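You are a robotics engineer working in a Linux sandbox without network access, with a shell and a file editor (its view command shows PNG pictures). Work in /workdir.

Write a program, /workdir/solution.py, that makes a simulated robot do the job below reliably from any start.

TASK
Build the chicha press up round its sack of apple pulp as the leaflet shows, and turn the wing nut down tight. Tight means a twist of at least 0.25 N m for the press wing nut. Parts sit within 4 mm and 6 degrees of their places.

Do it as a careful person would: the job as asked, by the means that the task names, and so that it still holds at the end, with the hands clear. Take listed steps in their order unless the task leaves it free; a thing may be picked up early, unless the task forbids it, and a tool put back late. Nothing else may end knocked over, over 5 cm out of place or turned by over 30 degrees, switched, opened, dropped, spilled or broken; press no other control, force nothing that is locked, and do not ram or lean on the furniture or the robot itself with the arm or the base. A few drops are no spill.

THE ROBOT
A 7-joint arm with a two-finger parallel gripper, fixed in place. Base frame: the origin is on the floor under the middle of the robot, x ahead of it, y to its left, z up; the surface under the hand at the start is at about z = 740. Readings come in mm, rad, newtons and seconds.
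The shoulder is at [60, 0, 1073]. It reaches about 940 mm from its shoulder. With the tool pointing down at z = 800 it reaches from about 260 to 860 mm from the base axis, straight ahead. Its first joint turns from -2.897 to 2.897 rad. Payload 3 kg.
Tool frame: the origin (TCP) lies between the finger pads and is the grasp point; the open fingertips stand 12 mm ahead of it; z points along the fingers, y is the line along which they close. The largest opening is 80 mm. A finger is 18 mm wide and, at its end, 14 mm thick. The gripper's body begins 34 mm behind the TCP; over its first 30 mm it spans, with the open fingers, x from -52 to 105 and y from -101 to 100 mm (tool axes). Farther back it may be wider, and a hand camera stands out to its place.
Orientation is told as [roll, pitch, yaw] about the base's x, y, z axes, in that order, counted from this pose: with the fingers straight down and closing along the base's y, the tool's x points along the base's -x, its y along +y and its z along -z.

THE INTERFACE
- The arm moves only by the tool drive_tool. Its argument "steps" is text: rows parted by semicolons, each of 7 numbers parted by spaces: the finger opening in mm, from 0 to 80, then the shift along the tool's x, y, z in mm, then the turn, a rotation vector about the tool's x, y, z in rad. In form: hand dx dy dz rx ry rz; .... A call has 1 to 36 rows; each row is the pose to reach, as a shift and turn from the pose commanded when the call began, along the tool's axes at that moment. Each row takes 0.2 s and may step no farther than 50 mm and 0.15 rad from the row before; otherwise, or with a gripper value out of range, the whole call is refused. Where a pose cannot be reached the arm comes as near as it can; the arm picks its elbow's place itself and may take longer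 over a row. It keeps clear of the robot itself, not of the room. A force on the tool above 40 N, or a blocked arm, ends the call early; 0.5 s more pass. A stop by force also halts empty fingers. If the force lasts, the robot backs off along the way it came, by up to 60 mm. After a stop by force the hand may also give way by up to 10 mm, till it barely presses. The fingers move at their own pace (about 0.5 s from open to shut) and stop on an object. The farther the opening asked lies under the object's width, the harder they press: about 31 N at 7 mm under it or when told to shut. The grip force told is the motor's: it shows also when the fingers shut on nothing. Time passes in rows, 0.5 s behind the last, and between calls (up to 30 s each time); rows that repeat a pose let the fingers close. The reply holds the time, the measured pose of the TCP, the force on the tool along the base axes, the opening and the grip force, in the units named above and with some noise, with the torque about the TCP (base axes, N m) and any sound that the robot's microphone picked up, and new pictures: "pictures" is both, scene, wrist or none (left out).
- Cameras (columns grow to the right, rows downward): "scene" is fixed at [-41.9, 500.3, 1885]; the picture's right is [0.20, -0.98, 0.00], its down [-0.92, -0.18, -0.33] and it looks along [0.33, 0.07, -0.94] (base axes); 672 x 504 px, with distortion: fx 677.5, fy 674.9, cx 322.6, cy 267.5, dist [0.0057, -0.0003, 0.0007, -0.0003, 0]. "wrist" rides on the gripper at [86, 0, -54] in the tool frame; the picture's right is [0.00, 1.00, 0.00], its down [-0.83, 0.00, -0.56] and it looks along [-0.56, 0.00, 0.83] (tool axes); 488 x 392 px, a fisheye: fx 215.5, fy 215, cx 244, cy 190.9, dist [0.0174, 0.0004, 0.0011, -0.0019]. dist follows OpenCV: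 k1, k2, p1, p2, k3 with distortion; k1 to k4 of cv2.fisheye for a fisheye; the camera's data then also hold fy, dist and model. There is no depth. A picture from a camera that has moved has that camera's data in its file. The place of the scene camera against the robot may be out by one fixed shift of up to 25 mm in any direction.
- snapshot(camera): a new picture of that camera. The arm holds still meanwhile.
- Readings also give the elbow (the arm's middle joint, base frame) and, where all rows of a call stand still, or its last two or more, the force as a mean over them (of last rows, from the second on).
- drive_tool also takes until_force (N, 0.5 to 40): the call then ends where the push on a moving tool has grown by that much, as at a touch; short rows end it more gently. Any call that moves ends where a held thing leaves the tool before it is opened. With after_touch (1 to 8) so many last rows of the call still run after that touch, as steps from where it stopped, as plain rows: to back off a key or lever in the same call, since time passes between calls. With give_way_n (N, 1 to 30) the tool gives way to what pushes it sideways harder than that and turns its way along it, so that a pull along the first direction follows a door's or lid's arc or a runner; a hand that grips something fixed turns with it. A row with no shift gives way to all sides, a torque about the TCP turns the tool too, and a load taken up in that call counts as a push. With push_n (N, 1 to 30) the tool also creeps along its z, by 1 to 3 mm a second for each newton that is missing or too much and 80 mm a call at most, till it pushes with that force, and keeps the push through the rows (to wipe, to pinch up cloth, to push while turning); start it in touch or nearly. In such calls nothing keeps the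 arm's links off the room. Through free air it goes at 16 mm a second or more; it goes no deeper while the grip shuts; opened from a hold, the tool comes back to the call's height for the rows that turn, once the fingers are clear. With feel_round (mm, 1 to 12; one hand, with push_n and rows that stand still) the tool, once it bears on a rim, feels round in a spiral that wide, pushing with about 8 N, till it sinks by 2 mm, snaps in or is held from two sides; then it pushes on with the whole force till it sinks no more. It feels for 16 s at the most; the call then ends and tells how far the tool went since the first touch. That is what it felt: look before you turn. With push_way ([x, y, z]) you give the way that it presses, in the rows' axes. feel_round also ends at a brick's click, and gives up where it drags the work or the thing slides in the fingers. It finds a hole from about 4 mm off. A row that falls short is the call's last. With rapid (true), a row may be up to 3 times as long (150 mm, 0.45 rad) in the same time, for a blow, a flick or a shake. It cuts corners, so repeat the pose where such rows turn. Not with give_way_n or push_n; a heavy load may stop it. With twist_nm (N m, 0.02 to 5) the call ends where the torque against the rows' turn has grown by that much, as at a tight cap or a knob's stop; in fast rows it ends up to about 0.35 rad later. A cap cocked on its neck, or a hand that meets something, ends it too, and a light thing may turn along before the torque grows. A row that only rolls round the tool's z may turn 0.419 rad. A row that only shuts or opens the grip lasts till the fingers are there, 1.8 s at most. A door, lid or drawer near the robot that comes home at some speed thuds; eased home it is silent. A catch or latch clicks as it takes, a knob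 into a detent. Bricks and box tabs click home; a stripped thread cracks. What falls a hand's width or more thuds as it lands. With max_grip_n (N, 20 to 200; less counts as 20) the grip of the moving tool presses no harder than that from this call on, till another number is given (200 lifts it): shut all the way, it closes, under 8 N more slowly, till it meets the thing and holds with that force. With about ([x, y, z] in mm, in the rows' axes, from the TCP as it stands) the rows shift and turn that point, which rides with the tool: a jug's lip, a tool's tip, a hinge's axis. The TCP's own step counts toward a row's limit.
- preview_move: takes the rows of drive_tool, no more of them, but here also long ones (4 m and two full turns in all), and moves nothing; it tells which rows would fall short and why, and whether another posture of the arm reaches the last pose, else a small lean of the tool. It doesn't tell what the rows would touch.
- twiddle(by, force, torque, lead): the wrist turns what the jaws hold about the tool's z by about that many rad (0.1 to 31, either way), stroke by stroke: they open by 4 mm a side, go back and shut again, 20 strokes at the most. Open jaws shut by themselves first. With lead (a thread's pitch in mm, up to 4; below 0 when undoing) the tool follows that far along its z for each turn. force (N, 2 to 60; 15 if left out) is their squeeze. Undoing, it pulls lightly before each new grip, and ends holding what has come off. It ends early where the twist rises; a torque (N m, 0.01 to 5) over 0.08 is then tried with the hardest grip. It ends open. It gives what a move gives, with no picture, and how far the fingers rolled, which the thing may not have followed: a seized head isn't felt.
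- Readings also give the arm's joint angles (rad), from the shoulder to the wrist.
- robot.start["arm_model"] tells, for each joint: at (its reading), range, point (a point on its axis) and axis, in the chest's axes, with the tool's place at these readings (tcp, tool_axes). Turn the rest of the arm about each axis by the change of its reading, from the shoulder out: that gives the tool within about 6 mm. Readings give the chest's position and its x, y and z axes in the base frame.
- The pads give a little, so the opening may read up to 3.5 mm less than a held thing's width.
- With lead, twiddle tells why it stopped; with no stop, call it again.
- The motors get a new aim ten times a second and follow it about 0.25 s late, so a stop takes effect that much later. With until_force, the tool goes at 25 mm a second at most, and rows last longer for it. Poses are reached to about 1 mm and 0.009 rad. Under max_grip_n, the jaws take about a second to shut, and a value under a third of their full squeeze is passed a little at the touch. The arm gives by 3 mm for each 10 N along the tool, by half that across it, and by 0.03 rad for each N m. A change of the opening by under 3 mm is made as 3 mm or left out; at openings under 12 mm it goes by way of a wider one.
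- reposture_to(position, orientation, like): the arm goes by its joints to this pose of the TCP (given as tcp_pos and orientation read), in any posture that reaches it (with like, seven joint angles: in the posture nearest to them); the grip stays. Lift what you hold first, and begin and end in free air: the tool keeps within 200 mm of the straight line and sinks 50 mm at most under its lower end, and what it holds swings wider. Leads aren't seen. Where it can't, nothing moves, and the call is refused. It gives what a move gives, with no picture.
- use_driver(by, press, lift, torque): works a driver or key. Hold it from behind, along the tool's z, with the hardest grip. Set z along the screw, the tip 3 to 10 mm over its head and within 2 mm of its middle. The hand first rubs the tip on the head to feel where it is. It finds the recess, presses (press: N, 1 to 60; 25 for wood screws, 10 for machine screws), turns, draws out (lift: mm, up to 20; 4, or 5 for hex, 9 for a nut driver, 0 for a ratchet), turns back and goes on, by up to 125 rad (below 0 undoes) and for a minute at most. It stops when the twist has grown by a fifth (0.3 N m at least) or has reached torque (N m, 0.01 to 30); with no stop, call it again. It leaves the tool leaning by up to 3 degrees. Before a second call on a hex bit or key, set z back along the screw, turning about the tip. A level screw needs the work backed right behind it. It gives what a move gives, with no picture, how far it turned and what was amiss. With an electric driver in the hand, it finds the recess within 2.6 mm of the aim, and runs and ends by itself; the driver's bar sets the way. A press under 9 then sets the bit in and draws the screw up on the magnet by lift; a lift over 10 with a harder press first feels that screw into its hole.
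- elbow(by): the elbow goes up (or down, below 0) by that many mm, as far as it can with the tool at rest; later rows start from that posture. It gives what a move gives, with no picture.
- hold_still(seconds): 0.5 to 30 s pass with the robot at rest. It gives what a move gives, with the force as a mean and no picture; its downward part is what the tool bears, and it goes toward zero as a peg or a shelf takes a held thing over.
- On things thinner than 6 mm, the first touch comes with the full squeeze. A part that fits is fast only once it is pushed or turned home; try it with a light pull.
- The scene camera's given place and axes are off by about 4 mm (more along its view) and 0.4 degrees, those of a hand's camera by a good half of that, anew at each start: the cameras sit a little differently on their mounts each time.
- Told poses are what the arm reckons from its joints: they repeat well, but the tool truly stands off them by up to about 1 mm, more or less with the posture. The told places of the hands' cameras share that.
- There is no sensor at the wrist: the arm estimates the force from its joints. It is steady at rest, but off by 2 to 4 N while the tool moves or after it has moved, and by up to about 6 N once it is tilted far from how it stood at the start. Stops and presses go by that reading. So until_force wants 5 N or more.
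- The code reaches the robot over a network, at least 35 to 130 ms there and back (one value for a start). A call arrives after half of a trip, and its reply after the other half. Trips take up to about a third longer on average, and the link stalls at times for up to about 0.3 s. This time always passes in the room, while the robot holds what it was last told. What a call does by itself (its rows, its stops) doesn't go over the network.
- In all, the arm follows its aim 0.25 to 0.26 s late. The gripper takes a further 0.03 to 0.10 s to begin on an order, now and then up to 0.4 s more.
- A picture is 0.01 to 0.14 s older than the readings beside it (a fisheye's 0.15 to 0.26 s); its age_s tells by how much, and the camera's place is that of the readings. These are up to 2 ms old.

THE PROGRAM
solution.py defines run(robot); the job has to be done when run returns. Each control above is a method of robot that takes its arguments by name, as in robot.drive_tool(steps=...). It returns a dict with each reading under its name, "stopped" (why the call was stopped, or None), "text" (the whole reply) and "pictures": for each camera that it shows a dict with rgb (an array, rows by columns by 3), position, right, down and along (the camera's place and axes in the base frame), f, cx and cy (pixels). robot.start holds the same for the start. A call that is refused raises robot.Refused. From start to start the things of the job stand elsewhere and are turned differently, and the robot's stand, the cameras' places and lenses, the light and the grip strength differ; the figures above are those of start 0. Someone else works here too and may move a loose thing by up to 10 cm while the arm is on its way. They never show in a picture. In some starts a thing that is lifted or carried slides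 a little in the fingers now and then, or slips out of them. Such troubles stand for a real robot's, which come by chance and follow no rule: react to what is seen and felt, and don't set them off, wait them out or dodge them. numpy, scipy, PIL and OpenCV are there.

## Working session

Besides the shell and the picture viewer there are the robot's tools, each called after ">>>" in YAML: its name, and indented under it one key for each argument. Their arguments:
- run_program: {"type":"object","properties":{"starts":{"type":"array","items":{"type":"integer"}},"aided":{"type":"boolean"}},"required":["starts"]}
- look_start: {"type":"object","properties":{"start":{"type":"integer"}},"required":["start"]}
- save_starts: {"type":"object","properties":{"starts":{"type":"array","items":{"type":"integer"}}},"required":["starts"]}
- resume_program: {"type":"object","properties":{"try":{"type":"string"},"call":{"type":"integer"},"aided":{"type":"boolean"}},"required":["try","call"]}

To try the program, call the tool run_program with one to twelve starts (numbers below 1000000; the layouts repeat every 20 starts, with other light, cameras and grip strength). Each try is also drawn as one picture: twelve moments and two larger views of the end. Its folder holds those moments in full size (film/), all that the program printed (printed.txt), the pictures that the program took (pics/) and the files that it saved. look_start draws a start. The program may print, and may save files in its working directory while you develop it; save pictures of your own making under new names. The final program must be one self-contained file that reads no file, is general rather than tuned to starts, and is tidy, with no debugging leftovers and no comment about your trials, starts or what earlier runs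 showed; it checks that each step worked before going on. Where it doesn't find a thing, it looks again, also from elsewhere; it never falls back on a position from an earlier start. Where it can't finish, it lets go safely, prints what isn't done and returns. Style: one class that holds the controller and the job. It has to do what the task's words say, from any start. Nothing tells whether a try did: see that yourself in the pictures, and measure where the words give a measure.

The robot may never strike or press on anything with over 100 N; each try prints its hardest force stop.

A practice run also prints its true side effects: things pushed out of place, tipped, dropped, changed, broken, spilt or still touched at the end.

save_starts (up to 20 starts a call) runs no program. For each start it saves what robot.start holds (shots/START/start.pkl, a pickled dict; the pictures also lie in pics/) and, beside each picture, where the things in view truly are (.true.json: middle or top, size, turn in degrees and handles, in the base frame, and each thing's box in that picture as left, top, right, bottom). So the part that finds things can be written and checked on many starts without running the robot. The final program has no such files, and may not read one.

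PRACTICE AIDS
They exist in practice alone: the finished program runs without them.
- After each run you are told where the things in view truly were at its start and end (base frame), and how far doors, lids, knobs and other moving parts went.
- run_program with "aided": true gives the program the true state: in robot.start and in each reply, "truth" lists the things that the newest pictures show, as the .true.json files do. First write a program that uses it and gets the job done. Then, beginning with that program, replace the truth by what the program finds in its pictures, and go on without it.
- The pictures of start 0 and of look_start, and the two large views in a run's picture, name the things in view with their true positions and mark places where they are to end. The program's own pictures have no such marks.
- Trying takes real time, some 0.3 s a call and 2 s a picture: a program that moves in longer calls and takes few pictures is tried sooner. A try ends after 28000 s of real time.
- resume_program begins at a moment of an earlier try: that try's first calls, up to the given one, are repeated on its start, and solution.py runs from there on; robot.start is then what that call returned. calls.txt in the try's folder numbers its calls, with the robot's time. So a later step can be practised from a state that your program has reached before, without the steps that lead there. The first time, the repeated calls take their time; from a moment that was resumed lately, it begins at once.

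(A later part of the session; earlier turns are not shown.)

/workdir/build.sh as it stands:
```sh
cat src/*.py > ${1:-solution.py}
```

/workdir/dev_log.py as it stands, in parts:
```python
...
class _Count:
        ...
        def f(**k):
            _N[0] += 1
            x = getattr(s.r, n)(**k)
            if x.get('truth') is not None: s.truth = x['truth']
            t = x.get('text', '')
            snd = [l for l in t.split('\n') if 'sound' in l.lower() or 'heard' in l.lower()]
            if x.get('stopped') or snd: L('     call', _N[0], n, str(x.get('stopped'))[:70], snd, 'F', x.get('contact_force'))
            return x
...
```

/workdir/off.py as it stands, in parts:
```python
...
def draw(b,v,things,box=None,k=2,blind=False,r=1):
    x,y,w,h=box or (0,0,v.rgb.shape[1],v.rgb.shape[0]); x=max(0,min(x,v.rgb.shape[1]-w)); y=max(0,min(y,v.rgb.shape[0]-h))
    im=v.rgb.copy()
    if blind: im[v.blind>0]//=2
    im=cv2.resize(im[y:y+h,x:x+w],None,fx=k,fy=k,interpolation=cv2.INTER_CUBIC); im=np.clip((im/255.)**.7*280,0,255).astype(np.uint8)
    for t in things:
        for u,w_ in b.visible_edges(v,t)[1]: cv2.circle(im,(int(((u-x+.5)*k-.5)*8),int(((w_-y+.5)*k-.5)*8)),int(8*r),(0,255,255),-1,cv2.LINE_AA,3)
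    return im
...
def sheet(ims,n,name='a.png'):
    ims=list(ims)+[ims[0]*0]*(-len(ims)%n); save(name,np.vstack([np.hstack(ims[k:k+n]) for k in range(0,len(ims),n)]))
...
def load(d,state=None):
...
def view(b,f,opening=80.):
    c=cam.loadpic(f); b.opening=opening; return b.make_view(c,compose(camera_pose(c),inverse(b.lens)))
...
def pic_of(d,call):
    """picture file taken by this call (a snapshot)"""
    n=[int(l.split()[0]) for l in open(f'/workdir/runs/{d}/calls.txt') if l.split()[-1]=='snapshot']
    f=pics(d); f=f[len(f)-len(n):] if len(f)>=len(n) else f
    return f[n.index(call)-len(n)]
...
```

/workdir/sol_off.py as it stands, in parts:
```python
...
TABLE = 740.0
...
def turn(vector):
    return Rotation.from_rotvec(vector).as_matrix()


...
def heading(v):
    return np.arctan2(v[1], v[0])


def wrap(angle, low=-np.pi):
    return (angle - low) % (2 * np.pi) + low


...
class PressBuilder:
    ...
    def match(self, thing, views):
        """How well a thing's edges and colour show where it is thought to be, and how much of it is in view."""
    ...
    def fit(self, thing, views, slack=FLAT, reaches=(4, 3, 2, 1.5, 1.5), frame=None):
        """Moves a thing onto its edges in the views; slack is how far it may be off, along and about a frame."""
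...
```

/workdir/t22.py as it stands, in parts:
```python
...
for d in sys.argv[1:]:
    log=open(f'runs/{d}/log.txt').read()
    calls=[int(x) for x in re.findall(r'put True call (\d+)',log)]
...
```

>>> run_program:
  starts: [40,44,45,46,47,48,50,51]
  aided: true

```text
start 40: the program ran to its end; ended at 1155 s after 547 calls; force stops 0; side effects: none; picture: runs/024_start40/film.png
truly, at the start (base frame, mm): oak stave middle [205.0, 477.0, 797.0], turned -48.0 degrees; oak stave middle [403.0, 653.0, 797.0], turned -103.0 degrees; oak stave middle [273.0, 800.0, 797.0], turned -46.0 degrees; oak stave middle [312.0, 705.0, 797.0], turned -133.0 degrees; oak stave middle [433.0, 579.0, 797.0], turned -78.0 degrees; oak stave middle [226.0, 759.0, 797.0], turned 136.0 degrees; oak stave middle [167.0, 357.0, 797.0], turned 107.0 degrees; oak stave middle [369.0, 690.0, 797.0], turned -172.0 degrees; oak stave middle [173.0, 428.0, 757.0], turned 44.0 degrees; oak stave middle [158.0, 839.0, 797.0], turned -129.0 degrees; iron hoop middle [692.0, 358.0, 749.0], turned 15.0 degrees; half plate middle [300.0, 341.0, 755.0], turned -81.0 degrees; press block middle [545.0, 474.0, 762.0], turned -73.0 degrees; half plate middle [392.0, 190.0, 755.0], turned 124.0 degrees; press block middle [420.0, 410.0, 762.0], turned 161.0 degrees; thrust washer middle [188.0, 418.0, 746.0], turned 127.0 degrees
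truly, at the end (base frame, mm): oak stave middle [335.0, 558.0, 847.0], turned -9.0 degrees; oak stave middle [315.0, 432.0, 847.0], turned -9.0 degrees; oak stave middle [297.0, 551.0, 847.0], turned 27.0 degrees; oak stave middle [280.0, 450.0, 847.0], turned 135.0 degrees; oak stave middle [389.0, 505.0, 848.0], turned -81.0 degrees; oak stave middle [371.0, 541.0, 848.0], turned -44.0 degrees; iron hoop middle [326.0, 495.0, 899.0], turned 160.0 degrees; half plate middle [345.0, 516.0, 880.0], turned -45.0 degrees; press block middle [342.0, 482.0, 911.0], turned 135.0 degrees; half plate middle [306.0, 476.0, 880.0], turned 135.0 degrees; press block middle [310.0, 509.0, 911.0], turned 135.0 degrees; thrust washer middle [325.0, 496.0, 940.0], turned -127.0 degrees; press wing nut middle [325.0, 495.0, 960.0], turned -84.0 degrees; stave rack middle [163.0, 615.0, 753.0], turned -45.0 degrees; stave rack middle [99.0, 679.0, 753.0], turned -45.0 degrees; leaflet middle [386.0, 867.0, 873.0], turned -45.0 degrees
Trying again: the arm did not get to its goal (stopped in row 6: the held thing left the tool; the commanded pose is now the measured one).
The press is built and its wing nut is tight.

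start 44: the program ran to its end; ended at 1536 s after 946 calls; force stops 0; side effects: none; picture: runs/024_start44/film.png
truly, at the start (base frame, mm): oak stave middle [659.0, 368.0, 797.0], turned 74.0 degrees; oak stave middle [357.0, 434.0, 797.0], turned 107.0 degrees; oak stave middle [341.0, 309.0, 797.0], turned 44.0 degrees; oak stave middle [687.0, 234.0, 797.0], turned -135.0 degrees; oak stave middle [425.0, 429.0, 797.0], turned -6.0 degrees; oak stave middle [681.0, 540.0, 797.0], turned -24.0 degrees; oak stave middle [528.0, 686.0, 797.0], turned -17.0 degrees; oak stave middle [320.0, 539.0, 797.0], turned -16.0 degrees; oak stave middle [391.0, 360.0, 797.0], turned 82.0 degrees; oak stave middle [296.0, 592.0, 797.0], turned 55.0 degrees; iron hoop middle [704.0, -101.0, 749.0], turned -122.0 degrees; half plate middle [385.0, 150.0, 755.0], turned -116.0 degrees; press block middle [715.0, 122.0, 762.0], turned 53.0 degrees; half plate middle [449.0, -164.0, 755.0], turned -92.0 degrees; press block middle [550.0, 123.0, 762.0], turned -93.0 degrees; thrust washer middle [386.0, 279.0, 746.0], turned 20.0 degrees
truly, at the end (base frame, mm): oak stave middle [510.0, 380.0, 847.0], turned -162.0 degrees; oak stave middle [479.0, 357.0, 848.0], turned 54.0 degrees; oak stave middle [594.0, 320.0, 847.0], turned -91.0 degrees; oak stave middle [582.0, 357.0, 847.0], turned -54.0 degrees; oak stave middle [466.0, 320.0, 847.0], turned -90.0 degrees; oak stave middle [479.0, 283.0, 847.0], turned -55.0 degrees; oak stave middle [549.0, 380.0, 847.0], turned -18.0 degrees; oak stave middle [510.0, 259.0, 847.0], turned -18.0 degrees; iron hoop middle [530.0, 319.0, 899.0], turned -81.0 degrees; half plate middle [503.0, 320.0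, 880.0], turned 90.0 degrees; press block middle [531.0, 299.0, 911.0], turned -90.0 degrees; half plate middle [559.0, 320.0, 880.0], turned -90.0 degrees; press block middle [530.0, 340.0, 911.0], turned -90.0 degrees; thrust washer middle [531.0, 320.0, 940.0], turned 106.0 degrees; press wing nut middle [530.0, 320.0, 960.0], turned 65.0 degrees; stave rack middle [500.0, 520.0, 753.0], turned -90.0 degrees
Trying again: the fingers met the wings of the nut.
Trying again: the fingers met the wings of the nut.
The press is built and its wing nut is tight.

start 45: the program ran to its end; ended at 1469 s after 919 calls; force stops 0; side effects: none; picture: runs/024_start45/film.png
truly, at the start (base frame, mm): oak stave middle [3.0, 535.0, 797.0], turned -21.0 degrees; oak stave middle [102.0, 406.0, 797.0], turned 118.0 degrees; oak stave middle [239.0, 462.0, 797.0], turned -124.0 degrees; oak stave middle [386.0, 593.0, 797.0], turned 138.0 degrees; oak stave middle [49.0, 486.0, 797.0], turned 47.0 degrees; oak stave middle [415.0, 551.0, 797.0], turned 123.0 degrees; oak stave middle [191.0, 420.0, 797.0], turned 125.0 degrees; oak stave middle [137.0, 713.0, 756.0], turned 139.0 degrees; oak stave middle [70.0, 592.0, 797.0], turned -73.0 degrees; oak stave middle [288.0, 728.0, 797.0], turned 46.0 degrees; iron hoop middle [769.0, 357.0, 749.0], turned 24.0 degrees; half plate middle [554.0, 300.0, 755.0], turned 136.0 degrees; press block middle [645.0, 499.0, 762.0], turned 151.0 degrees; half plate middle [675.0, 5.0, 755.0], turned 134.0 degrees; press block middle [567.0, 429.0, 762.0], turned -135.0 degrees; thrust washer middle [367.0, 230.0, 746.0], turned -69.0 degrees
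truly, at the end (base frame, mm): oak stave middle [425.0, 367.0, 847.0], turned -153.0 degrees; oak stave middle [459.0, 435.0, 847.0], turned -81.0 degrees; oak stave middle [351.0, 379.0, 847.0], turned -45.0 degrees; oak stave middle [339.0, 453.0, 847.0], turned 64.0 degrees; oak stave middle [453.0, 395.0, 847.0], turned 63.0 degrees; oak stave middle [386.0, 362.0, 847.0], turned -9.0 degrees; oak stave middle [333.0, 414.0, 847.0], turned -81.0 degrees; iron hoop middle [395.0, 423.0, 898.0], turned -118.0 degrees; half plate middle [376.0, 405.0, 880.0], turned 135.0 degrees; press block middle [410.0, 408.0, 911.0], turned 135.0 degrees; half plate middle [417.0, 444.0, 880.0], turned -45.0 degrees; press block middle [381.0, 438.0, 911.0], turned -45.0 degrees; thrust washer middle [397.0, 424.0, 940.0], turned 119.0 degrees; press wing nut middle [396.0, 424.0, 960.0], turned -93.0 degrees; stave rack middle [233.0, 544.0, 753.0], turned -45.0 degrees; leaflet middle [507.0, 767.0, 873.0], turned -52.0 degrees
Trying again: the fingers met the wings of the nut.
The press is built and its wing nut is tight.

start 46: the program ran to its end; ended at 1658 s after 917 calls; force stops 0; side effects: none; picture: runs/024_start46/film.png
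truly, at the start (base frame, mm): oak stave middle [466.0, 398.0, 797.0], turned -61.0 degrees; oak stave middle [674.0, 379.0, 797.0], turned -68.0 degrees; oak stave middle [466.0, 610.0, 797.0], turned -171.0 degrees; oak stave middle [659.0, 158.0, 797.0], turned 170.0 degrees; oak stave middle [647.0, 130.0, 797.0], turned -5.0 degrees; oak stave middle [370.0, 302.0, 797.0], turned 59.0 degrees; oak stave middle [384.0, 517.0, 797.0], turned -179.0 degrees; oak stave middle [724.0, 302.0, 797.0], turned -152.0 degrees; oak stave middle [396.0, 622.0, 797.0], turned -69.0 degrees; oak stave middle [718.0, 340.0, 797.0], turned -32.0 degrees; iron hoop middle [647.0, -194.0, 749.0], turned -167.0 degrees; half plate middle [464.0, 45.0, 755.0], turned -89.0 degrees; press block middle [800.0, 300.0, 762.0], turned -114.0 degrees; half plate middle [403.0, -115.0, 755.0], turned 79.0 degrees; press block middle [628.0, -33.0, 762.0], turned -11.0 degrees; thrust washer middle [642.0, 69.0, 746.0], turned -39.0 degrees
truly, at the end (base frame, mm): oak stave middle [600.0, 330.0, 847.0], turned 162.0 degrees; oak stave middle [560.0, 209.0, 847.0], turned 162.0 degrees; oak stave middle [561.0, 330.0, 847.0], turned 18.0 degrees; oak stave middle [631.0, 233.0, 847.0], turned 54.0 degrees; oak stave middle [516.0, 270.0, 847.0], turned -91.0 degrees; oak stave middle [529.0, 232.0, 847.0], turned 126.0 degrees; oak stave middle [631.0, 307.0, 847.0], turned -54.0 degrees; oak stave middle [600.0, 210.0, 847.0], turned -162.0 degrees; oak stave middle [644.0, 270.0, 847.0], turned 90.0 degrees; iron hoop middle [579.0, 268.0, 899.0], turned 70.0 degrees; half plate middle [550.0, 268.0, 880.0], turned 91.0 degrees; press block middle [582.0, 290.0, 911.0], turned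 92.0 degrees; half plate middle [611.0, 269.0, 880.0], turned -90.0 degrees; press block middle [582.0, 247.0, 911.0], turned -89.0 degrees; thrust washer middle [581.0, 270.0, 940.0], turned 82.0 degrees; press wing nut middle [580.0, 270.0, 962.0], turned 5.0 degrees
Trying again: the stave did not get through (stopped in row 4: the held thing left the tool; the commanded pose is now the measured one).
Trying again: a stave does not sit in its place.
Trying again: the fingers met the wings of the nut.
Trying again: the wing nut does not show on the spindle.
Trying again: the wing nut does not show on the spindle.
Trying again: the fingers met the wings of the nut.
Trying again: the wing nut does not show on the spindle.
Trying again: the fingers met the wings of the nut.
Trying again: the wing nut does not show on the spindle.
Trying again: the wing nut does not show on the spindle.
Trying again: the wing nut does not show on the spindle.
Trying again: the wing nut does not show on the spindle.
Trying again: the wing nut does not show on the spindle.
Trying again: the wing nut does not show on the spindle.
Trying again: the wing nut does not show on the spindle.
Trying again: the wing nut does not show on the spindle.
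Trying again: the wing nut does not show on the spindle.
Trying again: the wing nut does not show on the spindle.
Trying again: the wing nut does not show on the spindle.
Trying again: the wing nut does not show on the spindle.
Trying again: the wing nut does not show on the spindle.
Trying again: the wing nut does not show on the spindle.
Trying again: the wing nut does not show on the spindle.
Trying again: the wing nut does not show on the spindle.
Trying again: the wing nut does not show on the spindle.
Trying again: the wing nut does not show on the spindle.
Trying again: the fingers met the wings of the nut.
Trying again: the wing nut does not show on the spindle.
Trying again: the wing nut does not show on the spindle.
Trying again: the wing nut does not show on the spindle.
Giving up: the wing nut does not get tight.
Not done: the wing nut is not tight. Parts not in place: none.

start 47: the program ran to its end; ended at 1367 s after 871 calls; force stops 0; side effects: none; picture: runs/024_start47/film.png
truly, at the start (base frame, mm): oak stave middle [268.0, 343.0, 797.0], turned -154.0 degrees; oak stave middle [315.0, 295.0, 797.0], turned -19.0 degrees; oak stave middle [345.0, 390.0, 797.0], turned -41.0 degrees; oak stave middle [636.0, 601.0, 797.0], turned -111.0 degrees; oak stave middle [587.0, 227.0, 797.0], turned 90.0 degrees; oak stave middle [253.0, 559.0, 797.0], turned 177.0 degrees; oak stave middle [273.0, 603.0, 797.0], turned 62.0 degrees; oak stave middle [412.0, 611.0, 797.0], turned 178.0 degrees; oak stave middle [645.0, 467.0, 797.0], turned 20.0 degrees; oak stave middle [569.0, 391.0, 797.0], turned -128.0 degrees; iron hoop middle [614.0, -134.0, 749.0], turned 2.0 degrees; half plate middle [316.0, 172.0, 755.0],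 turned 134.0 degrees; press block middle [557.0, 29.0, 762.0], turned 40.0 degrees; half plate middle [444.0, -149.0, 755.0], turned 117.0 degrees; press block middle [645.0, 77.0, 762.0], turned 24.0 degrees; thrust washer middle [699.0, 252.0, 746.0], turned -42.0 degrees
truly, at the end (base frame, mm): oak stave middle [531.0, 233.0, 847.0], turned -126.0 degrees; oak stave middle [543.0, 270.0, 847.0], turned -90.0 degrees; oak stave middle [429.0, 232.0, 847.0], turned -53.0 degrees; oak stave middle [460.0, 331.0, 847.0], turned -162.0 degrees; oak stave middle [460.0, 210.0, 847.0], turned 162.0 degrees; oak stave middle [500.0, 209.0, 847.0], turned 18.0 degrees; oak stave middle [417.0, 270.0, 847.0], turned 90.0 degrees; oak stave middle [429.0, 307.0, 847.0], turned -126.0 degrees; iron hoop middle [478.0, 270.0, 899.0], turned 25.0 degrees; half plate middle [452.0, 269.0, 880.0], turned 90.0 degrees; press block middle [479.0, 290.0, 911.0], turned 90.0 degrees; half plate middle [508.0, 269.0, 880.0], turned -90.0 degrees; press block middle [478.0, 248.0, 911.0], turned 90.0 degrees; thrust washer middle [481.0, 269.0, 940.0], turned 110.0 degrees; press wing nut middle [480.0, 270.0, 960.0], turned -115.0 degrees; stave rack middle [406.0, 429.0, 753.0], turned -95.0 degrees
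Trying again: the fingers met the wings of the nut.
Trying again: the fingers met the wings of the nut.
Trying again: the wing nut does not show on the spindle.
Trying again: the wing nut does not show on the spindle.
The press is built and its wing nut is tight.

start 48: the program ran to its end; ended at 1489 s after 704 calls; force stops 1, the hardest at 40 N; side effects: none; picture: runs/024_start48/film.png
truly, at the start (base frame, mm): oak stave middle [238.0, 519.0, 797.0], turned -82.0 degrees; oak stave middle [378.0, 761.0, 797.0], turned 3.0 degrees; oak stave middle [266.0, 339.0, 797.0], turned -51.0 degrees; oak stave middle [37.0, 542.0, 797.0], turned 85.0 degrees; oak stave middle [380.0, 665.0, 797.0], turned 93.0 degrees; oak stave middle [284.0, 772.0, 797.0], turned -129.0 degrees; oak stave middle [323.0, 804.0, 797.0], turned 16.0 degrees; oak stave middle [154.0, 420.0, 797.0], turned 169.0 degrees; oak stave middle [59.0, 653.0, 797.0], turned 42.0 degrees; oak stave middle [134.0, 725.0, 797.0], turned 148.0 degrees; iron hoop middle [698.0, 242.0, 749.0], turned 39.0 degrees; half plate middle [475.0, 185.0, 755.0], turned 36.0 degrees; press block middle [626.0, 545.0, 762.0], turned 141.0 degrees; half plate middle [571.0, 111.0, 755.0], turned -55.0 degrees; press block middle [636.0, 408.0, 762.0], turned 71.0 degrees; thrust washer middle [301.0, 397.0, 746.0], turned -82.0 degrees
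truly, at the end (base frame, mm): oak stave middle [458.0, 505.0, 847.0], turned 99.0 degrees; oak stave middle [406.0, 558.0, 847.0], turned 171.0 degrees; oak stave middle [386.0, 432.0, 847.0], turned -9.0 degrees; oak stave middle [367.0, 551.0, 847.0], turned 27.0 degrees; oak stave middle [453.0, 466.0, 847.0], turned 63.0 degrees; oak stave middle [351.0, 450.0, 847.0], turned -45.0 degrees; oak stave middle [441.0, 540.0, 847.0], turned 135.0 degrees; oak stave middle [425.0, 438.0, 847.0], turned 27.0 degrees; oak stave middle [333.0, 485.0, 847.0], turned -81.0 degrees; iron hoop middle [396.0, 493.0, 899.0], turned 100.0 degrees; half plate middle [377.0, 475.0, 880.0], turned 135.0 degrees; press block middle [382.0, 510.0, 911.0], turned 135.0 degrees; half plate middle [416.0, 515.0, 880.0], turned -45.0 degrees; press block middle [409.0, 478.0, 911.0], turned 135.0 degrees; thrust washer middle [396.0, 496.0, 940.0], turned -45.0 degrees; press wing nut middle [396.0, 495.0, 960.0], turned 91.0 degrees
Trying again: a stave does not sit in its place.
Trying again: the stave is not where it was.
Trying again: the fingers met something on their way to the stave.
Trying again: the stave is not where it was.
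Trying again: the plate is not where it was.
Trying again: the washer did not get through (stopped in row 4: the held thing left the tool; the commanded pose is now the measured one).
The press is built and its wing nut is tight.

start 50: the program ran to its end; ended at 1065 s after 558 calls; force stops 1, the hardest at 40 N; side effects: none; picture: runs/024_start50/film.png
truly, at the start (base frame, mm): oak stave middle [340.0, 385.0, 797.0], turned -76.0 degrees; oak stave middle [626.0, 532.0, 797.0], turned 166.0 degrees; oak stave middle [388.0, 357.0, 797.0], turned -21.0 degrees; oak stave middle [355.0, 230.0, 797.0], turned -150.0 degrees; oak stave middle [298.0, 320.0, 797.0], turned 142.0 degrees; oak stave middle [299.0, 229.0, 797.0], turned 102.0 degrees; oak stave middle [653.0, 412.0, 797.0], turned 72.0 degrees; oak stave middle [342.0, 325.0, 797.0], turned -87.0 degrees; oak stave middle [540.0, 636.0, 797.0], turned -111.0 degrees; oak stave middle [683.0, 238.0, 756.0], turned 78.0 degrees; iron hoop middle [575.0, -114.0, 749.0], turned -92.0 degrees; half plate middle [355.0, 35.0, 755.0], turned 6.0 degrees; press block middle [653.0, 171.0, 762.0], turned 106.0 degrees; half plate middle [361.0, -203.0, 755.0], turned -20.0 degrees; press block middle [721.0, 65.0, 762.0], turned 42.0 degrees; thrust washer middle [528.0, 42.0, 746.0], turned 36.0 degrees
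truly, at the end (base frame, mm): oak stave middle [544.0, 270.0, 847.0], turned 90.0 degrees; oak stave middle [429.0, 232.0, 847.0], turned 126.0 degrees; oak stave middle [531.0, 233.0, 847.0], turned 54.0 degrees; oak stave middle [417.0, 270.0, 848.0], turned 90.0 degrees; oak stave middle [531.0, 307.0, 847.0], turned 126.0 degrees; oak stave middle [460.0, 209.0, 848.0], turned -17.0 degrees; iron hoop middle [481.0, 266.0, 899.0], turned -77.0 degrees; half plate middle [452.0, 270.0, 880.0], turned 90.0 degrees; press block middle [480.0, 291.0, 911.0], turned 91.0 degrees; half plate middle [509.0, 270.0, 880.0], turned -90.0 degrees; press block middle [480.0, 248.0, 911.0], turned 90.0 degrees; thrust washer middle [481.0, 270.0, 940.0], turned -52.0 degrees; press wing nut middle [480.0, 270.0, 960.0], turned 64.0 degrees; stave rack middle [450.0, 470.0, 753.0], turned -90.0 degrees; stave rack middle [450.0, 560.0, 753.0], turned -90.0 degrees; leaflet middle [795.0, 479.0, 873.0], turned -84.0 degrees
Trying again: the washer is not where it was.
Trying again: the fingers met the wings of the nut.
The press is built and its wing nut is tight.
Not sure: a hoop seems to have left its place.

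start 51: the program ran to its end; ended at 1379 s after 876 calls; force stops 1, the hardest at 40 N; side effects: none; picture: runs/024_start51/film.png
truly, at the start (base frame, mm): oak stave middle [604.0, 45.0, 797.0], turned -43.0 degrees; oak stave middle [878.0, -151.0, 797.0], turned -16.0 degrees; oak stave middle [550.0, -378.0, 797.0], turned 136.0 degrees; oak stave middle [446.0, -132.0, 797.0], turned 43.0 degrees; oak stave middle [717.0, -206.0, 797.0], turned 31.0 degrees; oak stave middle [653.0, -136.0, 797.0], turned -44.0 degrees; oak stave middle [870.0, -12.0, 797.0], turned 19.0 degrees; oak stave middle [803.0, -140.0, 797.0], turned -45.0 degrees; oak stave middle [505.0, -129.0, 797.0], turned -4.0 degrees; oak stave middle [516.0, -6.0, 797.0], turned 54.0 degrees; iron hoop middle [387.0, -680.0, 749.0], turned -101.0 degrees; half plate middle [326.0, -265.0, 755.0], turned -12.0 degrees; press block middle [263.0, -362.0, 762.0], turned 137.0 degrees; half plate middle [425.0, -334.0, 755.0], turned -118.0 degrees; press block middle [448.0, -505.0, 762.0], turned -115.0 degrees; thrust washer middle [740.0, -286.0, 746.0], turned -133.0 degrees
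truly, at the end (base frame, mm): oak stave middle [503.0, -245.0, 847.0], turned -99.0 degrees; oak stave middle [509.0, -283.0, 847.0], turned 117.0 degrees; oak stave middle [594.0, -198.0, 847.0], turned -27.0 degrees; oak stave middle [576.0, -317.0, 847.0], turned -171.0 degrees; oak stave middle [611.0, -300.0, 847.0], turned -135.0 degrees; oak stave middle [537.0, -311.0, 847.0], turned 153.0 degrees; oak stave middle [521.0, -210.0, 847.0], turned -136.0 degrees; oak stave middle [622.0, -226.0, 847.0], turned -63.0 degrees; oak stave middle [556.0, -192.0, 847.0], turned 9.0 degrees; iron hoop middle [564.0, -254.0, 898.0], turned 6.0 degrees; half plate middle [545.0, -235.0, 880.0], turned 45.0 degrees; press block middle [550.0, -270.0, 911.0], turned -135.0 degrees; half plate middle [585.0, -274.0, 880.0], turned -135.0 degrees; press block middle [580.0, -240.0, 911.0], turned 45.0 degrees; thrust washer middle [565.0, -255.0, 940.0], turned -38.0 degrees; press wing nut middle [566.0, -255.0, 960.0], turned 5.0 degrees
Trying again: the fingers met the wings of the nut.
The press is built and its wing nut is tight.
```

```bash
cd /workdir; grep -A200 "PICK nut" runs/024_start46/log.txt | grep -v "posture" | cut -c1-170 | head -120
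```

```text
PICK nut [561.2  63.7 754. ]  cost 0.0 w36 open 49 tilt 0/0 drop 0 call 513 t 1060.2 cpu 159
   track [-2.   1.5  0. ] [ 0. -0. -0.] rate 0.60  true []
   track [0.  0.4 0. ] [-0.   0.   0.3] rate 0.51  true []
   hold [ 1.6  0.7 -2.9] [-0.  -1.7  1.1] rate 0.54 call 522  true []
   held at 35.8 joints [ 0.3  0.4 -0.1  2.4  0.1  0.4 -1.4]
   hold [ 0.6  0.6 -0.2] [ 0.7  0.9 -0.5] rate 0.61 call 524  true []
     call 527 drive_tool stopped in row 7: the force on the tool changed by as much as was aske [] F [-4.2, -1.6, 0.8]
   hold [ 0.1  0.2 -0.1] [ 0.5 -0.1 -0.2] rate 0.64 call 529  true []
     call 531 drive_tool stopped in row 4: the force on the tool changed by as much as was aske [] F [-1.0, -0.5, -0.6]
   hold [ 0.1  0.1 -0. ] [ 0.3  0.2 -0.1] rate 0.65 call 533  true []
     call 536 drive_tool stopped in row 7: the force on the tool changed by as much as was aske [] F [-4.7, -2.9, -0.5]
  nut spin 2.22 False call 537 t 1101.2 z 233.4 yaw -0.534 q7 0.96 F [-6.9, -2.7, 4.2] T [0.34, -0.45, 0.02] w 35.8
   open 41 at [580.7 269.8 973.4] F [-6.9, -2.7, 4.2] call 537
   put True call 539  true []
   seat fit nut True [-0.5 -0.1 -0.1] [-1.  -2.3 -0.3] edges 0.67 
   seated, calls 1  true []
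  wings off 0.55 z 220.6 -> 218.8 yaw 0.007
  nut spin 3.67 False call 547 t 1123.4 z 236.2 yaw -0.517 q7 0.96 F [-2.7, -2.2, 6.2] T [0.11, -0.28, -0.01] w 34.9
   open 50 at [579.2 270.6 976.2] F [-2.7, -2.2, 6.2] call 547
  wings off 0.96 z 217.8 -> 217.2 yaw 1.669
  nut spin 2.21 False call 555 t 1139.8 z 234.9 yaw -0.537 q7 0.99 F [-1.4, -3.7, 6.3] T [0.23, -0.24, -0.05] w 33.3
   open 50 at [580.2 270.3 974.9] F [-1.4, -3.7, 6.3] call 555
  wings off 0.39 z 216.6 -> 216.4 yaw -0.138
  nut spin 3.53 False call 564 t 1162.3 z 233.1 yaw -0.525 q7 0.97 F [-5.1, -1.8, 8.4] T [-0.12, -0.16, 0.01] w 35.8
   open 50 at [579.6 270.3 973.1] F [-5.1, -1.8, 8.4] call 564
  wings off 0.96 z 215.4 -> 214.8 yaw 1.654
  nut spin 2.21 False call 572 t 1180.6 z 231.6 yaw -0.558 q7 1.00 F [-3.7, -2.3, 5.0] T [0.05, -0.42, 0.08] w 35.8
   open 50 at [580.1 270.2 971.6] F [-3.7, -2.3, 5.0] call 572
  wings off 0.81 z 213.8 -> 214.2 yaw 0.253
  nut spin 3.94 False call 581 t 1203.4 z 230.8 yaw -0.544 q7 0.96 F [-6.6, -1.9, 5.6] T [0.09, -0.44, 0.13] w 35.8
   open 50 at [579.7 270.3 970.8] F [-6.6, -1.9, 5.6] call 581
  wings off 0.06 z 213.2 -> 212.9 yaw 2.529
  nut spin 3.09 False call 589 t 1224.1 z 230.3 yaw -0.560 q7 0.97 F [-6.8, -2.9, 5.9] T [-0.31, -0.31, 0.08] w 35.8
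   open 50 at [580.  270.3 970.3] F [-6.8, -2.9, 5.9] call 589
  wings off 0.06 z 211.8 -> 212.8 yaw -0.499
  nut spin 3.20 False call 597 t 1245.3 z 229.8 yaw -0.557 q7 0.95 F [-7.0, -5.7, 7.2] T [0.03, -0.19, -0.01] w 35.8
   open 50 at [579.7 270.1 969.8] F [-7.0, -5.7, 7.2] call 597
  wings off 1.03 z 211.6 -> 211.1 yaw 1.558
     call 602 drive_tool stopped in row 5: the force on the tool changed by as much as was aske [] F [-1.5, -2.6, 1.1]
  !! push_wings the fingers met the wings of the nut | call 602
   open 70 at [580.7 270.2 983.9] F [-1.5, -2.6, 1.1] call 602
  !! find_wings the wing nut does not show on the spindle | call 606
   open 70.0 at [ 614.5  272.2 1010. ] F [-2.1, -1.3, 0.6] call 606
  !! find_wings the wing nut does not show on the spindle | call 610
   open 70.0 at [ 588.6  292.8 1034.8] F [-2.2, -1.4, 2.2] call 610
  wings off 1.06 z 211.1 -> 211.6 yaw 2.179
     call 616 drive_tool stopped in row 4: the force on the tool changed by as much as was aske [] F [-1.3, -1.5, 2.2]
  !! push_wings the fingers met the wings of the nut | call 616
   open 70 at [580.2 270.4 989. ] F [-1.3, -1.5, 2.2] call 616
  !! find_wings the wing nut does not show on the spindle | call 620
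   open 70.0 at [ 590.2  303.7 1010.4] F [-1.9, -0.7, 1.7] call 620
  wings off 0.63 z 212.6 -> 211.8 yaw 2.887
  nut spin 0.04 False call 628 t 1293.4 z 230.3 yaw 1.901 q7 -1.45 F [-2.6, -1.8, 0.7] T [0.12, -0.29, 0.06] w 69.9
  nut spin 0.04 False call 629 t 1294.3 z 230.3 yaw 1.861 q7 -1.41 F [-1.7, -1.7, 1.0] T [0.05, -0.26, -0.01] w 69.9
  nut spin 0.04 False call 630 t 1295.3 z 230.3 yaw 1.820 q7 -1.37 F [-1.6, -0.2, 1.7] T [0.0, -0.22, -0.01] w 69.9
  nut spin 0.04 False call 631 t 1296.2 z 230.4 yaw 1.778 q7 -1.32 F [-1.1, -0.7, 2.6] T [0.12, -0.3, -0.08] w 69.9
  nut spin 0.04 False call 632 t 1297.2 z 230.3 yaw 1.738 q7 -1.28 F [-1.6, -1.1, 2.6] T [0.15, -0.39, 0.01] w 69.9
  nut spin 0.04 False call 633 t 1298.1 z 230.4 yaw 1.702 q7 -1.25 F [-2.4, -0.7, 2.0] T [0.14, -0.51, -0.02] w 69.9
  nut spin 0.04 False call 634 t 1299.1 z 230.4 yaw 1.660 q7 -1.21 F [-1.9, -2.0, 1.5] T [0.23, -0.47, 0.01] w 69.9
  nut spin 0.04 False call 635 t 1300.0 z 230.3 yaw 1.621 q7 -1.17 F [-1.4, -2.0, 1.7] T [0.13, -0.46, -0.03] w 69.9
  nut spin 0.04 False call 636 t 1301.0 z 230.3 yaw 1.580 q7 -1.13 F [-1.8, -2.6, 1.6] T [0.23, -0.43, -0.07] w 69.9
  nut spin 0.04 False call 637 t 1301.9 z 230.3 yaw 1.538 q7 -1.09 F [-2.2, -2.5, 1.3] T [0.21, -0.37, -0.05] w 69.9
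  nut spin 0.04 False call 638 t 1302.9 z 230.4 yaw 1.497 q7 -1.04 F [-2.5, -2.6, 1.3] T [0.25, -0.45, -0.07] w 69.9
  nut spin 0.04 False call 639 t 1303.8 z 230.4 yaw 1.459 q7 -1.01 F [-2.2, -1.9, 1.9] T [0.07, -0.41, -0.04] w 69.9
  nut spin 0.04 False call 640 t 1304.8 z 230.5 yaw 1.419 q7 -0.97 F [-2.1, -2.3, 2.1] T [0.12, -0.38, 0.07] w 69.9
  nut spin 0.04 False call 641 t 1305.7 z 230.5 yaw 1.383 q7 -0.93 F [-2.2, -1.8, 1.6] T [0.12, -0.38, 0.09] w 69.9
  nut spin 0.04 False call 642 t 1306.7 z 230.4 yaw 1.344 q7 -0.89 F [-2.2, -2.2, 1.2] T [0.08, -0.34, 0.09] w 69.9
  nut spin 0.04 False call 643 t 1307.6 z 230.4 yaw 1.304 q7 -0.85 F [-2.7, -2.3, 0.9] T [0.06, -0.39, 0.1] w 69.9
  nut spin 0.04 False call 644 t 1308.6 z 230.6 yaw 1.260 q7 -0.81 F [-1.7, -2.6, 1.6] T [0.18, -0.33, 0.03] w 69.9
  nut spin 0.04 False call 645 t 1309.5 z 230.6 yaw 1.223 q7 -0.78 F [-1.8, -2.6, 0.7] T [0.23, -0.4, 0.05] w 69.9
  nut spin 0.04 False call 646 t 1310.5 z 230.6 yaw 1.180 q7 -0.73 F [-2.6, -0.7, 0.8] T [0.06, -0.39, 0.06] w 69.9
  nut spin 0.04 False call 647 t 1311.4 z 230.6 yaw 1.143 q7 -0.70 F [-2.6, -0.5, 1.4] T [-0.03, -0.39, -0.05] w 69.9
  nut spin 0.04 False call 648 t 1312.4 z 230.5 yaw 1.098 q7 -0.65 F [-3.4, -0.7, 1.7] T [0.02, -0.46, -0.07] w 69.9
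  nut spin 0.04 False call 649 t 1313.3 z 230.5 yaw 1.061 q7 -0.62 F [-3.3, -1.3, 1.2] T [0.13, -0.51, -0.07] w 69.9
  nut spin 0.04 False call 650 t 1314.3 z 230.5 yaw 1.023 q7 -0.58 F [-2.2, -0.4, -0.4] T [-0.01, -0.42, 0.02] w 69.9
  nut spin 0.04 False call 651 t 1315.2 z 230.5 yaw 0.983 q7 -0.54 F [-1.2, -2.8, 0.8] T [0.2, -0.38, 0.04] w 69.9
  nut spin 0.04 False call 652 t 1316.2 z 230.5 yaw 0.941 q7 -0.50 F [-0.9, -3.0, 2.0] T [0.24, -0.27, 0.06] w 69.9
  nut spin 0.04 False call 653 t 1317.1 z 230.5 yaw 0.903 q7 -0.46 F [-0.8, -3.4, 2.7] T [0.25, -0.3, 0.08] w 69.9
  nut spin 0.04 False call 654 t 1318.1 z 230.5 yaw 0.861 q7 -0.41 F [-1.5, -1.4, 1.5] T [0.02, -0.39, 0.05] w 69.9
  nut spin 0.04 False call 655 t 1319.0 z 230.5 yaw 0.818 q7 -0.38 F [-1.0, -1.1, 2.0] T [0.08, -0.29, -0.05] w 69.9
  nut spin 0.04 False call 656 t 1320.0 z 230.5 yaw 0.784 q7 -0.34 F [-1.7, -1.2, 2.1] T [0.05, -0.36, -0.04] w 69.9
  nut spin 0.04 False call 657 t 1320.9 z 230.5 yaw 0.745 q7 -0.30 F [-1.6, -0.5, 1.2] T [0.0, -0.34, 0.01] w 69.9
  nut spin 0.04 False call 658 t 1321.9 z 230.5 yaw 0.702 q7 -0.26 F [-2.1, -1.3, 2.4] T [0.1, -0.42, 0.01] w 69.9
  nut spin 0.04 False call 659 t 1322.8 z 230.5 yaw 0.663 q7 -0.22 F [-3.1, -1.3, 2.0] T [0.12, -0.45, 0.01] w 69.9
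  nut spin 0.04 False call 660 t 1323.8 z 230.4 yaw 0.623 q7 -0.18 F [-2.0, -1.7, 1.0] T [0.23, -0.4, 0.04] w 69.9
  nut spin 0.04 False call 661 t 1324.7 z 230.4 yaw 0.585 q7 -0.14 F [-2.3, -2.0, 1.4] T [0.19, -0.32, -0.02] w 69.9
  nut spin 0.04 False call 662 t 1325.7 z 230.4 yaw 0.544 q7 -0.10 F [-2.4, -2.0, 0.8] T [0.17, -0.37, 0.01] w 69.9
  nut spin 0.04 False call 663 t 1326.6 z 230.4 yaw 0.502 q7 -0.07 F [-1.9, -2.3, 0.8] T [0.22, -0.31, -0.03] w 69.9
  nut spin 0.04 False call 664 t 1327.6 z 230.4 yaw 0.464 q7 -0.02 F [-1.0, -3.2, 1.5] T [0.29, -0.27, -0.03] w 69.9
  nut spin 0.04 False call 665 t 1328.5 z 230.4 yaw 0.424 q7 0.01 F [-1.8, -1.8, 1.9] T [0.14, -0.24, -0.03] w 69.9
  nut spin -0.15 False call 666 t 1329.9 z 230.3 yaw 0.574 q7 -0.13 F [-2.3, -2.1, 1.3] T [0.32, -0.23, -0.07] w 69.9
   open 70 at [580.1 269.9 970.3] F [-2.3, -2.1, 1.3] call 666
  wings off 1.27 z 211.8 -> 210.6 yaw -2.122
     call 672 drive_tool stopped in row 4: the force on the tool changed by as much as was aske [] F [-3.4, -1.6, 3.1]
  !! push_wings the fingers met the wings of the nut | call 672
   open 70 at [580.3 270.3 986.6] F [-3.4, -1.6, 3.1] call 672
  !! find_wings the wing nut does not show on the spindle | call 677
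   open 70.0 at [ 612.   283.7 1010.1] F [-1.5, -2.0, 1.0] call 677
  wings off 0.78 z 209.8 -> 209.5 yaw 2.055
  nut spin 0.04 False call 684 t 1359.4 z 227.2 yaw 1.065 q7 -0.62 F [-2.1, -1.9, 1.5] T [0.19, -0.41, 0.11] w 69.9
  nut spin 0.04 False call 685 t 1360.3 z 227.2 yaw 1.023 q7 -0.58 F [-1.6, -2.1, 2.7] T [0.27, -0.43, 0.06] w 69.9
  nut spin 0.04 False call 686 t 1361.3 z 227.3 yaw 0.991 q7 -0.55 F [-1.3, -2.6, 1.7] T [0.23, -0.38, -0.03] w 69.9
  nut spin 0.04 False call 687 t 1362.2 z 227.3 yaw 0.948 q7 -0.51 F [-2.7, -1.6, 1.4] T [0.12, -0.44, -0.01] w 69.9
  nut spin 0.04 False call 688 t 1363.2 z 227.3 yaw 0.909 q7 -0.47 F [-1.7, -1.9, 2.1] T [0.19, -0.24, -0.02] w 69.9
  nut spin 0.04 False call 689 t 1364.1 z 227.4 yaw 0.867 q7 -0.43 F [-2.9, -1.9, 1.6] T [0.15, -0.33, -0.05] w 69.9
  nut spin 0.04 False call 690 t 1365.1 z 227.4 yaw 0.827 q7 -0.39 F [-3.2, -2.3, 1.6] T [0.12, -0.39, -0.07] w 69.9
  nut spin 0.04 False call 691 t 1366.0 z 227.4 yaw 0.787 q7 -0.35 F [-2.4, -1.1, 1.8] T [0.07, -0.28, -0.09] w 69.9
  nut spin 0.04 False call 692 t 1367.0 z 227.4 yaw 0.751 q7 -0.31 F [-1.0, -0.9, 1.3] T [0.02, -0.25, -0.12] w 69.9
  nut spin 0.04 False call 693 t 1367.9 z 227.5 yaw 0.709 q7 -0.27 F [-1.5, -0.8, 0.8] T [0.07, -0.35, -0.1] w 69.9
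  nut spin 0.04 False call 694 t 1368.9 z 227.5 yaw 0.670 q7 -0.24 F [-1.9, -0.9, 0.6] T [0.13, -0.3, -0.1] w 69.9
  nut spin 0.04 False call 695 t 1369.8 z 227.5 yaw 0.629 q7 -0.19 F [-1.7, -1.6, 0.7] T [0.21, -0.18, -0.05] w 69.9
  nut spin 0.04 False call 696 t 1370.8 z 227.6 yaw 0.590 q7 -0.16 F [-1.7, -3.1, 1.7] T [0.38, -0.32, -0.03] w 69.9
  nut spin 0.04 False call 697 t 1371.7 z 227.7 yaw 0.546 q7 -0.12 F [-2.3, -1.7, 2.4] T [0.18, -0.46, -0.1] w 69.9
  nut spin 0.04 False call 698 t 1372.7 z 227.7 yaw 0.506 q7 -0.08 F [-2.1, -1.4, 0.3] T [0.11, -0.43, -0.12] w 69.9
  nut spin 0.04 False call 699 t 1373.6 z 227.7 yaw 0.466 q7 -0.04 F [-2.4, -1.6, 0.3] T [0.16, -0.44, -0.03] w 69.9
  nut spin 0.04 False call 700 t 1374.6 z 227.6 yaw 0.431 q7 -0.00 F [-2.9, -2.0, 0.8] T [0.12, -0.41, 0.01] w 69.9
  nut spin 0.04 False call 701 t 1375.5 z 227.6 yaw 0.391 q7 0.04 F [-2.2, -2.5, 0.8] T [0.2, -0.26, 0.05] w 69.9
  nut spin 0.04 False call 702 t 1376.5 z 227.7 yaw 0.349 q7 0.08 F [-1.0, -1.0, 0.9] T [0.04, -0.24, 0.04] w 69.9
  nut spin 0.04 False call 703 t 1377.4 z 227.9 yaw 0.309 q7 0.12 F [-2.7, -2.0, 0.5] T [0.2, -0.37, 0.02] w 69.9
  nut spin 0.04 False call 704 t 1378.4 z 227.8 yaw 0.269 q7 0.14 F [-2.2, -1.2, 1.5] T [0.18, -0.32, -0.03] w 69.9
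```

```bash
cd /workdir; export OMP_NUM_THREADS=1 OPENBLAS_NUM_THREADS=1; cat > t32.py <<'E'
from off import *
d='024_start46'; b=load(d,'0540')
n=[t for t in b.things if t.kind=='nut'][0]
ims=[]
for c,z,yaw,op in ((541,218.8,.007,41),(550,217.2,1.669,50),(558,216.4,-.138,50),(567,214.8,1.654,50),(584,212.9,2.529,50),(600,211.1,1.558,50),(606,211,1.558,70),(614,211.6,2.179,70)):
    n.pose=turn(yaw*Z),np.r_[b.press.pose[1][:2],TABLE+z]
    v=view(b,pic_of(d,c),op); ims.append(draw(b,v,[n],(94,30,300,300),1.2,r=.8))
sheet(ims,4)
E
grep snapshot runs/024_start46/calls.txt | awk '$1>535 && $1<625{printf $1" "}'; ls runs/024_start46/*.pkl | tail -12 | tr '\n' ' '; python t32.py
```

```text
540 541 550 558 567 575 584 592 600 606 610 614 620 624 runs/024_start46/state_0459.pkl runs/024_start46/state_0483.pkl runs/024_start46/state_0513.pkl runs/024_start46/state_0540.pkl runs/024_start46/state_0600.pkl runs/024_start46/state_0614.pkl runs/024_start46/state_0624.pkl runs/024_start46/state_0669.pkl runs/024_start46/state_0681.pkl runs/024_start46/state_0725.pkl runs/024_start46/state_0852.pkl runs/024_start46/truth.pkl 
```

View /workdir/v/a.png

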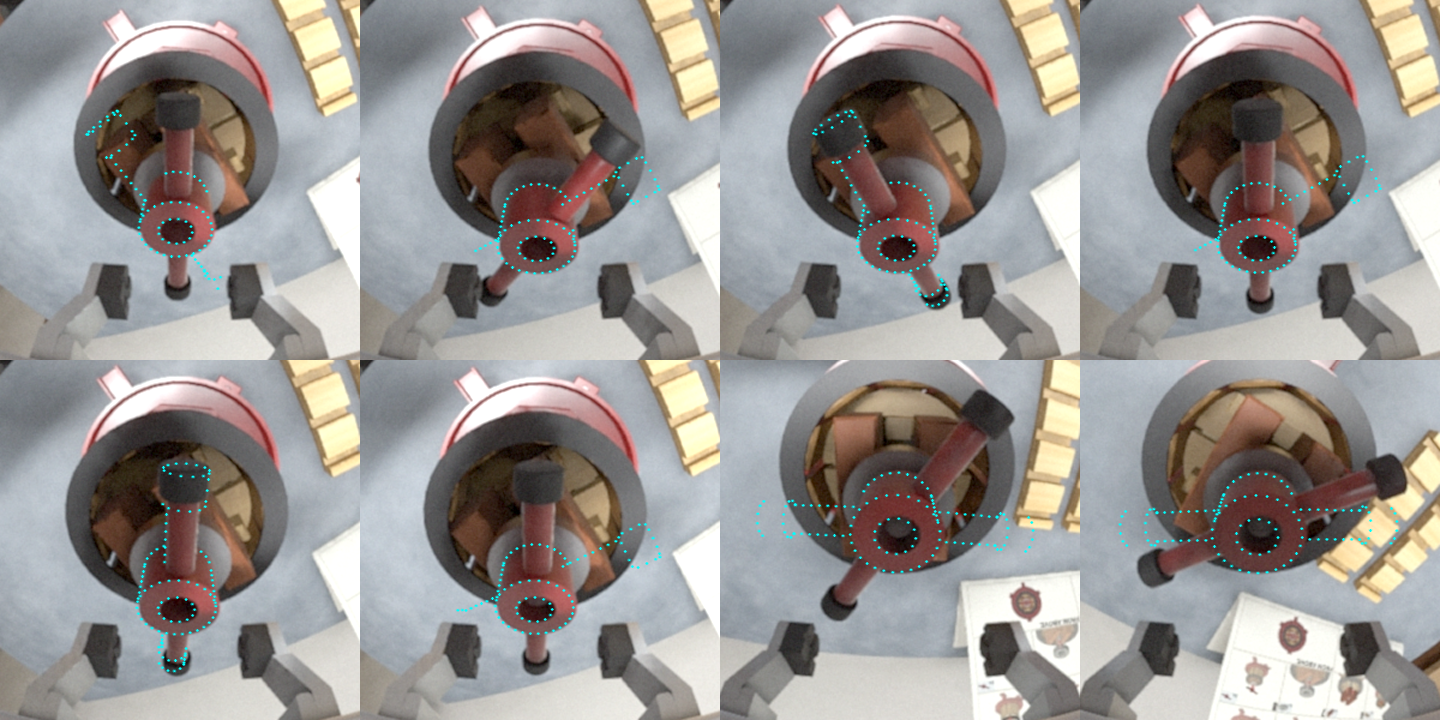

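```bash
cd /workdir; export OMP_NUM_THREADS=1 OPENBLAS_NUM_THREADS=1; cat > t32.py <<'E'
from off import *
import re,sys
ims=[]
for d in sys.argv[1:]:
    log=open(f'runs/{d}/log.txt').read(); log=log[log.rindex('PICK nut'):]
    b=load(d,-1); n=[t for t in b.things if t.kind=='nut'][0]; snaps=[int(l.split()[0]) for l in open(f'runs/{d}/calls.txt') if l.split()[-1]=='snapshot']
    out=[]
    for m in re.finditer(r'open (\d+).*call (\d+)\n(?:.*\n){0,4}?  wings off \S+ z (\S+) -> (\S+) yaw (\S+)',log):
        c=min(s for s in snaps if s>int(m[2])); v=view(b,pic_of(d,c),int(m[1])); z=float(m[4])
        ang=np.arange(48)*np.pi/48; R=[]; t=time.time()
        for a in ang:
            n.pose=turn(a*Z),np.r_[b.press.pose[1][:2],TABLE+z]; q=b.match(n,[v]); R.append((q.edges,q.colour))
        R=np.array(R); s=R[:,0]*R[:,1]; k=s.argmax(); far=abs(wrap(2*(ang-ang[k])))>.6
        n.pose=turn(ang[k]*Z),n.pose[1]; b.fit(n,[v],np.array([0,0,2,0,0,.2]))
        out.append('%.2f(%.2f/%.2f e%.2f%s)'%(wrap(2*(heading(n.pose[0][:,0])-heading(v.tool[0][:,0])))/2,s[k],s[far].max(),b.match(n,[v]).edges,'' if abs(wrap(2*(ang[R[:,0].argmax()]-ang[k])))<.3 else ' E!'))
        if s[k]<1.15*s[far].max(): ims.append(draw(b,v,[n],(94,30,300,300),1,r=.8))
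    print(d,'%.1fs'%(time.time()-t),' '.join(out))
print(len(ims)); ims and sheet(ims[:10],5)
E
python t32.py 024_start{46,44,45,47,50,51,40,48}
```

```text
024_start46 0.3s -0.00(0.40/0.21 e0.54) -0.56(0.42/0.28 e0.56) 0.40(0.39/0.22 e0.59) 0.01(0.38/0.19 e0.56) 0.80(0.51/0.28 e0.59) -0.07(0.40/0.19 e0.52) 0.03(0.35/0.19 e0.51) -0.06(0.37/0.17 e0.56) -0.60(0.32/0.15 e0.42) 1.32(0.28/0.09 e0.44) 1.01(0.38/0.20 e0.51) 1.16(0.33/0.15 e0.39) 1.05(0.29/0.14 e0.46) -0.54(0.32/0.11 e0.42) 0.69(0.43/0.27 e0.55) 0.78(0.38/0.22 e0.52)
024_start44 0.2s 0.45(0.08/0.06 e0.13) -0.00(0.55/0.23 e0.72) 0.03(0.47/0.22 e0.69) 0.01(0.54/0.22 e0.69) -0.01(0.51/0.24 e0.68) 0.03(0.52/0.21 e0.65) 0.02(0.53/0.20 e0.68) 0.03(0.52/0.23 e0.64) -0.02(0.51/0.22 e0.69) 0.01(0.53/0.22 e0.62) 1.04(0.51/0.27 e0.63) 1.05(0.43/0.23 e0.58) 1.02(0.53/0.26 e0.65) 1.04(0.43/0.23 e0.57) -1.28(0.62/0.22 e0.77) 0.66(0.50/0.28 e0.64) 1.04(0.46/0.23 e0.60) 1.04(0.42/0.26 e0.56) 1.04(0.50/0.20 e0.57) -0.65(0.47/0.24 e0.68) 1.04(0.51/0.26 e0.61) 1.05(0.40/0.22 e0.51)
024_start45 0.2s 0.02(0.54/0.25 e0.69) -0.01(0.49/0.19 e0.65) -0.00(0.45/0.22 e0.68) -0.00(0.52/0.24 e0.70) -0.00(0.51/0.23 e0.64) 0.00(0.50/0.25 e0.67) 0.01(0.55/0.23 e0.70) -0.01(0.54/0.24 e0.70) -0.01(0.50/0.20 e0.66) 1.04(0.48/0.28 e0.59) 1.04(0.42/0.26 e0.52) -1.39(0.48/0.28 e0.57) 0.29(0.44/0.23 e0.65) 1.05(0.42/0.22 e0.53) 1.05(0.42/0.20 e0.57) 1.04(0.47/0.26 e0.56) 1.04(0.45/0.21 e0.53) 1.05(0.47/0.26 e0.57) 1.04(0.44/0.25 e0.55)
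024_start47 0.2s -0.02(0.48/0.24 e0.67) -0.01(0.49/0.24 e0.64) -0.01(0.48/0.24 e0.62) 0.02(0.55/0.25 e0.67) -0.00(0.48/0.25 e0.64) 0.03(0.47/0.24 e0.64) 0.01(0.50/0.25 e0.66) -0.02(0.51/0.22 e0.67) -0.02(0.48/0.21 e0.64) 1.04(0.49/0.28 e0.61) 1.05(0.37/0.21 e0.45) -1.08(0.54/0.22 e0.73) 0.35(0.41/0.16 e0.63) 1.04(0.52/0.24 e0.62) 1.04(0.50/0.26 e0.60) 1.04(0.51/0.20 e0.60) 1.01(0.54/0.28 e0.63) 1.04(0.42/0.22 e0.51) 1.04(0.48/0.28 e0.60) 0.31(0.51/0.21 e0.67)
024_start50 0.3s 0.00(0.46/0.22 e0.70) -0.01(0.50/0.23 e0.64) -0.00(0.48/0.23 e0.63) 0.01(0.50/0.22 e0.69) -0.00(0.51/0.24 e0.64) 0.01(0.48/0.25 e0.69) -0.00(0.54/0.26 e0.65) -0.01(0.53/0.25 e0.67) -0.02(0.50/0.23 e0.66) 0.01(0.49/0.22 e0.61) 0.00(0.52/0.22 e0.66) 0.01(0.49/0.24 e0.64) 0.02(0.51/0.20 e0.66) 0.67(0.51/0.24 e0.66) -0.22(0.50/0.16 e0.67)
024_start51 0.2s -0.02(0.43/0.22 e0.62) -0.03(0.43/0.20 e0.59) 0.01(0.46/0.22 e0.66) 0.04(0.47/0.19 e0.59) 0.02(0.49/0.22 e0.66) 0.00(0.41/0.20 e0.58) -0.01(0.45/0.24 e0.62) 0.04(0.46/0.24 e0.58) -0.01(0.49/0.23 e0.67) -0.01(0.45/0.25 e0.65) 0.98(0.44/0.21 e0.56) 1.03(0.49/0.25 e0.60) 1.10(0.34/0.19 e0.46) 1.55(0.48/0.22 e0.63) 1.05(0.45/0.25 e0.56) 1.01(0.38/0.19 e0.47) 1.03(0.44/0.22 e0.55) 1.02(0.50/0.26 e0.63) 1.03(0.45/0.24 e0.54)
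024_start40 0.3s 0.01(0.53/0.23 e0.70) 0.06(0.45/0.20 e0.62) -0.01(0.48/0.24 e0.61) 0.02(0.50/0.21 e0.60) -0.04(0.53/0.25 e0.67) 0.03(0.54/0.26 e0.70) 0.02(0.50/0.22 e0.66) -0.03(0.47/0.22 e0.63) -0.03(0.51/0.20 e0.64) 0.02(0.49/0.23 e0.65) 0.07(0.46/0.25 e0.60) -0.03(0.51/0.22 e0.64) 0.11(0.52/0.24 e0.64)
024_start48 0.3s -0.00(0.42/0.17 e0.64) 0.00(0.41/0.18 e0.67) 0.01(0.43/0.18 e0.66) -0.01(0.45/0.20 e0.64) -0.01(0.50/0.20 e0.62) -0.00(0.47/0.18 e0.64) -0.01(0.47/0.21 e0.66) 0.01(0.51/0.22 e0.67) -0.05(0.43/0.21 e0.64) -0.03(0.46/0.19 e0.66) 0.03(0.47/0.20 e0.63) -0.04(0.40/0.17 e0.70) 0.13(0.51/0.23 e0.66)
0
```

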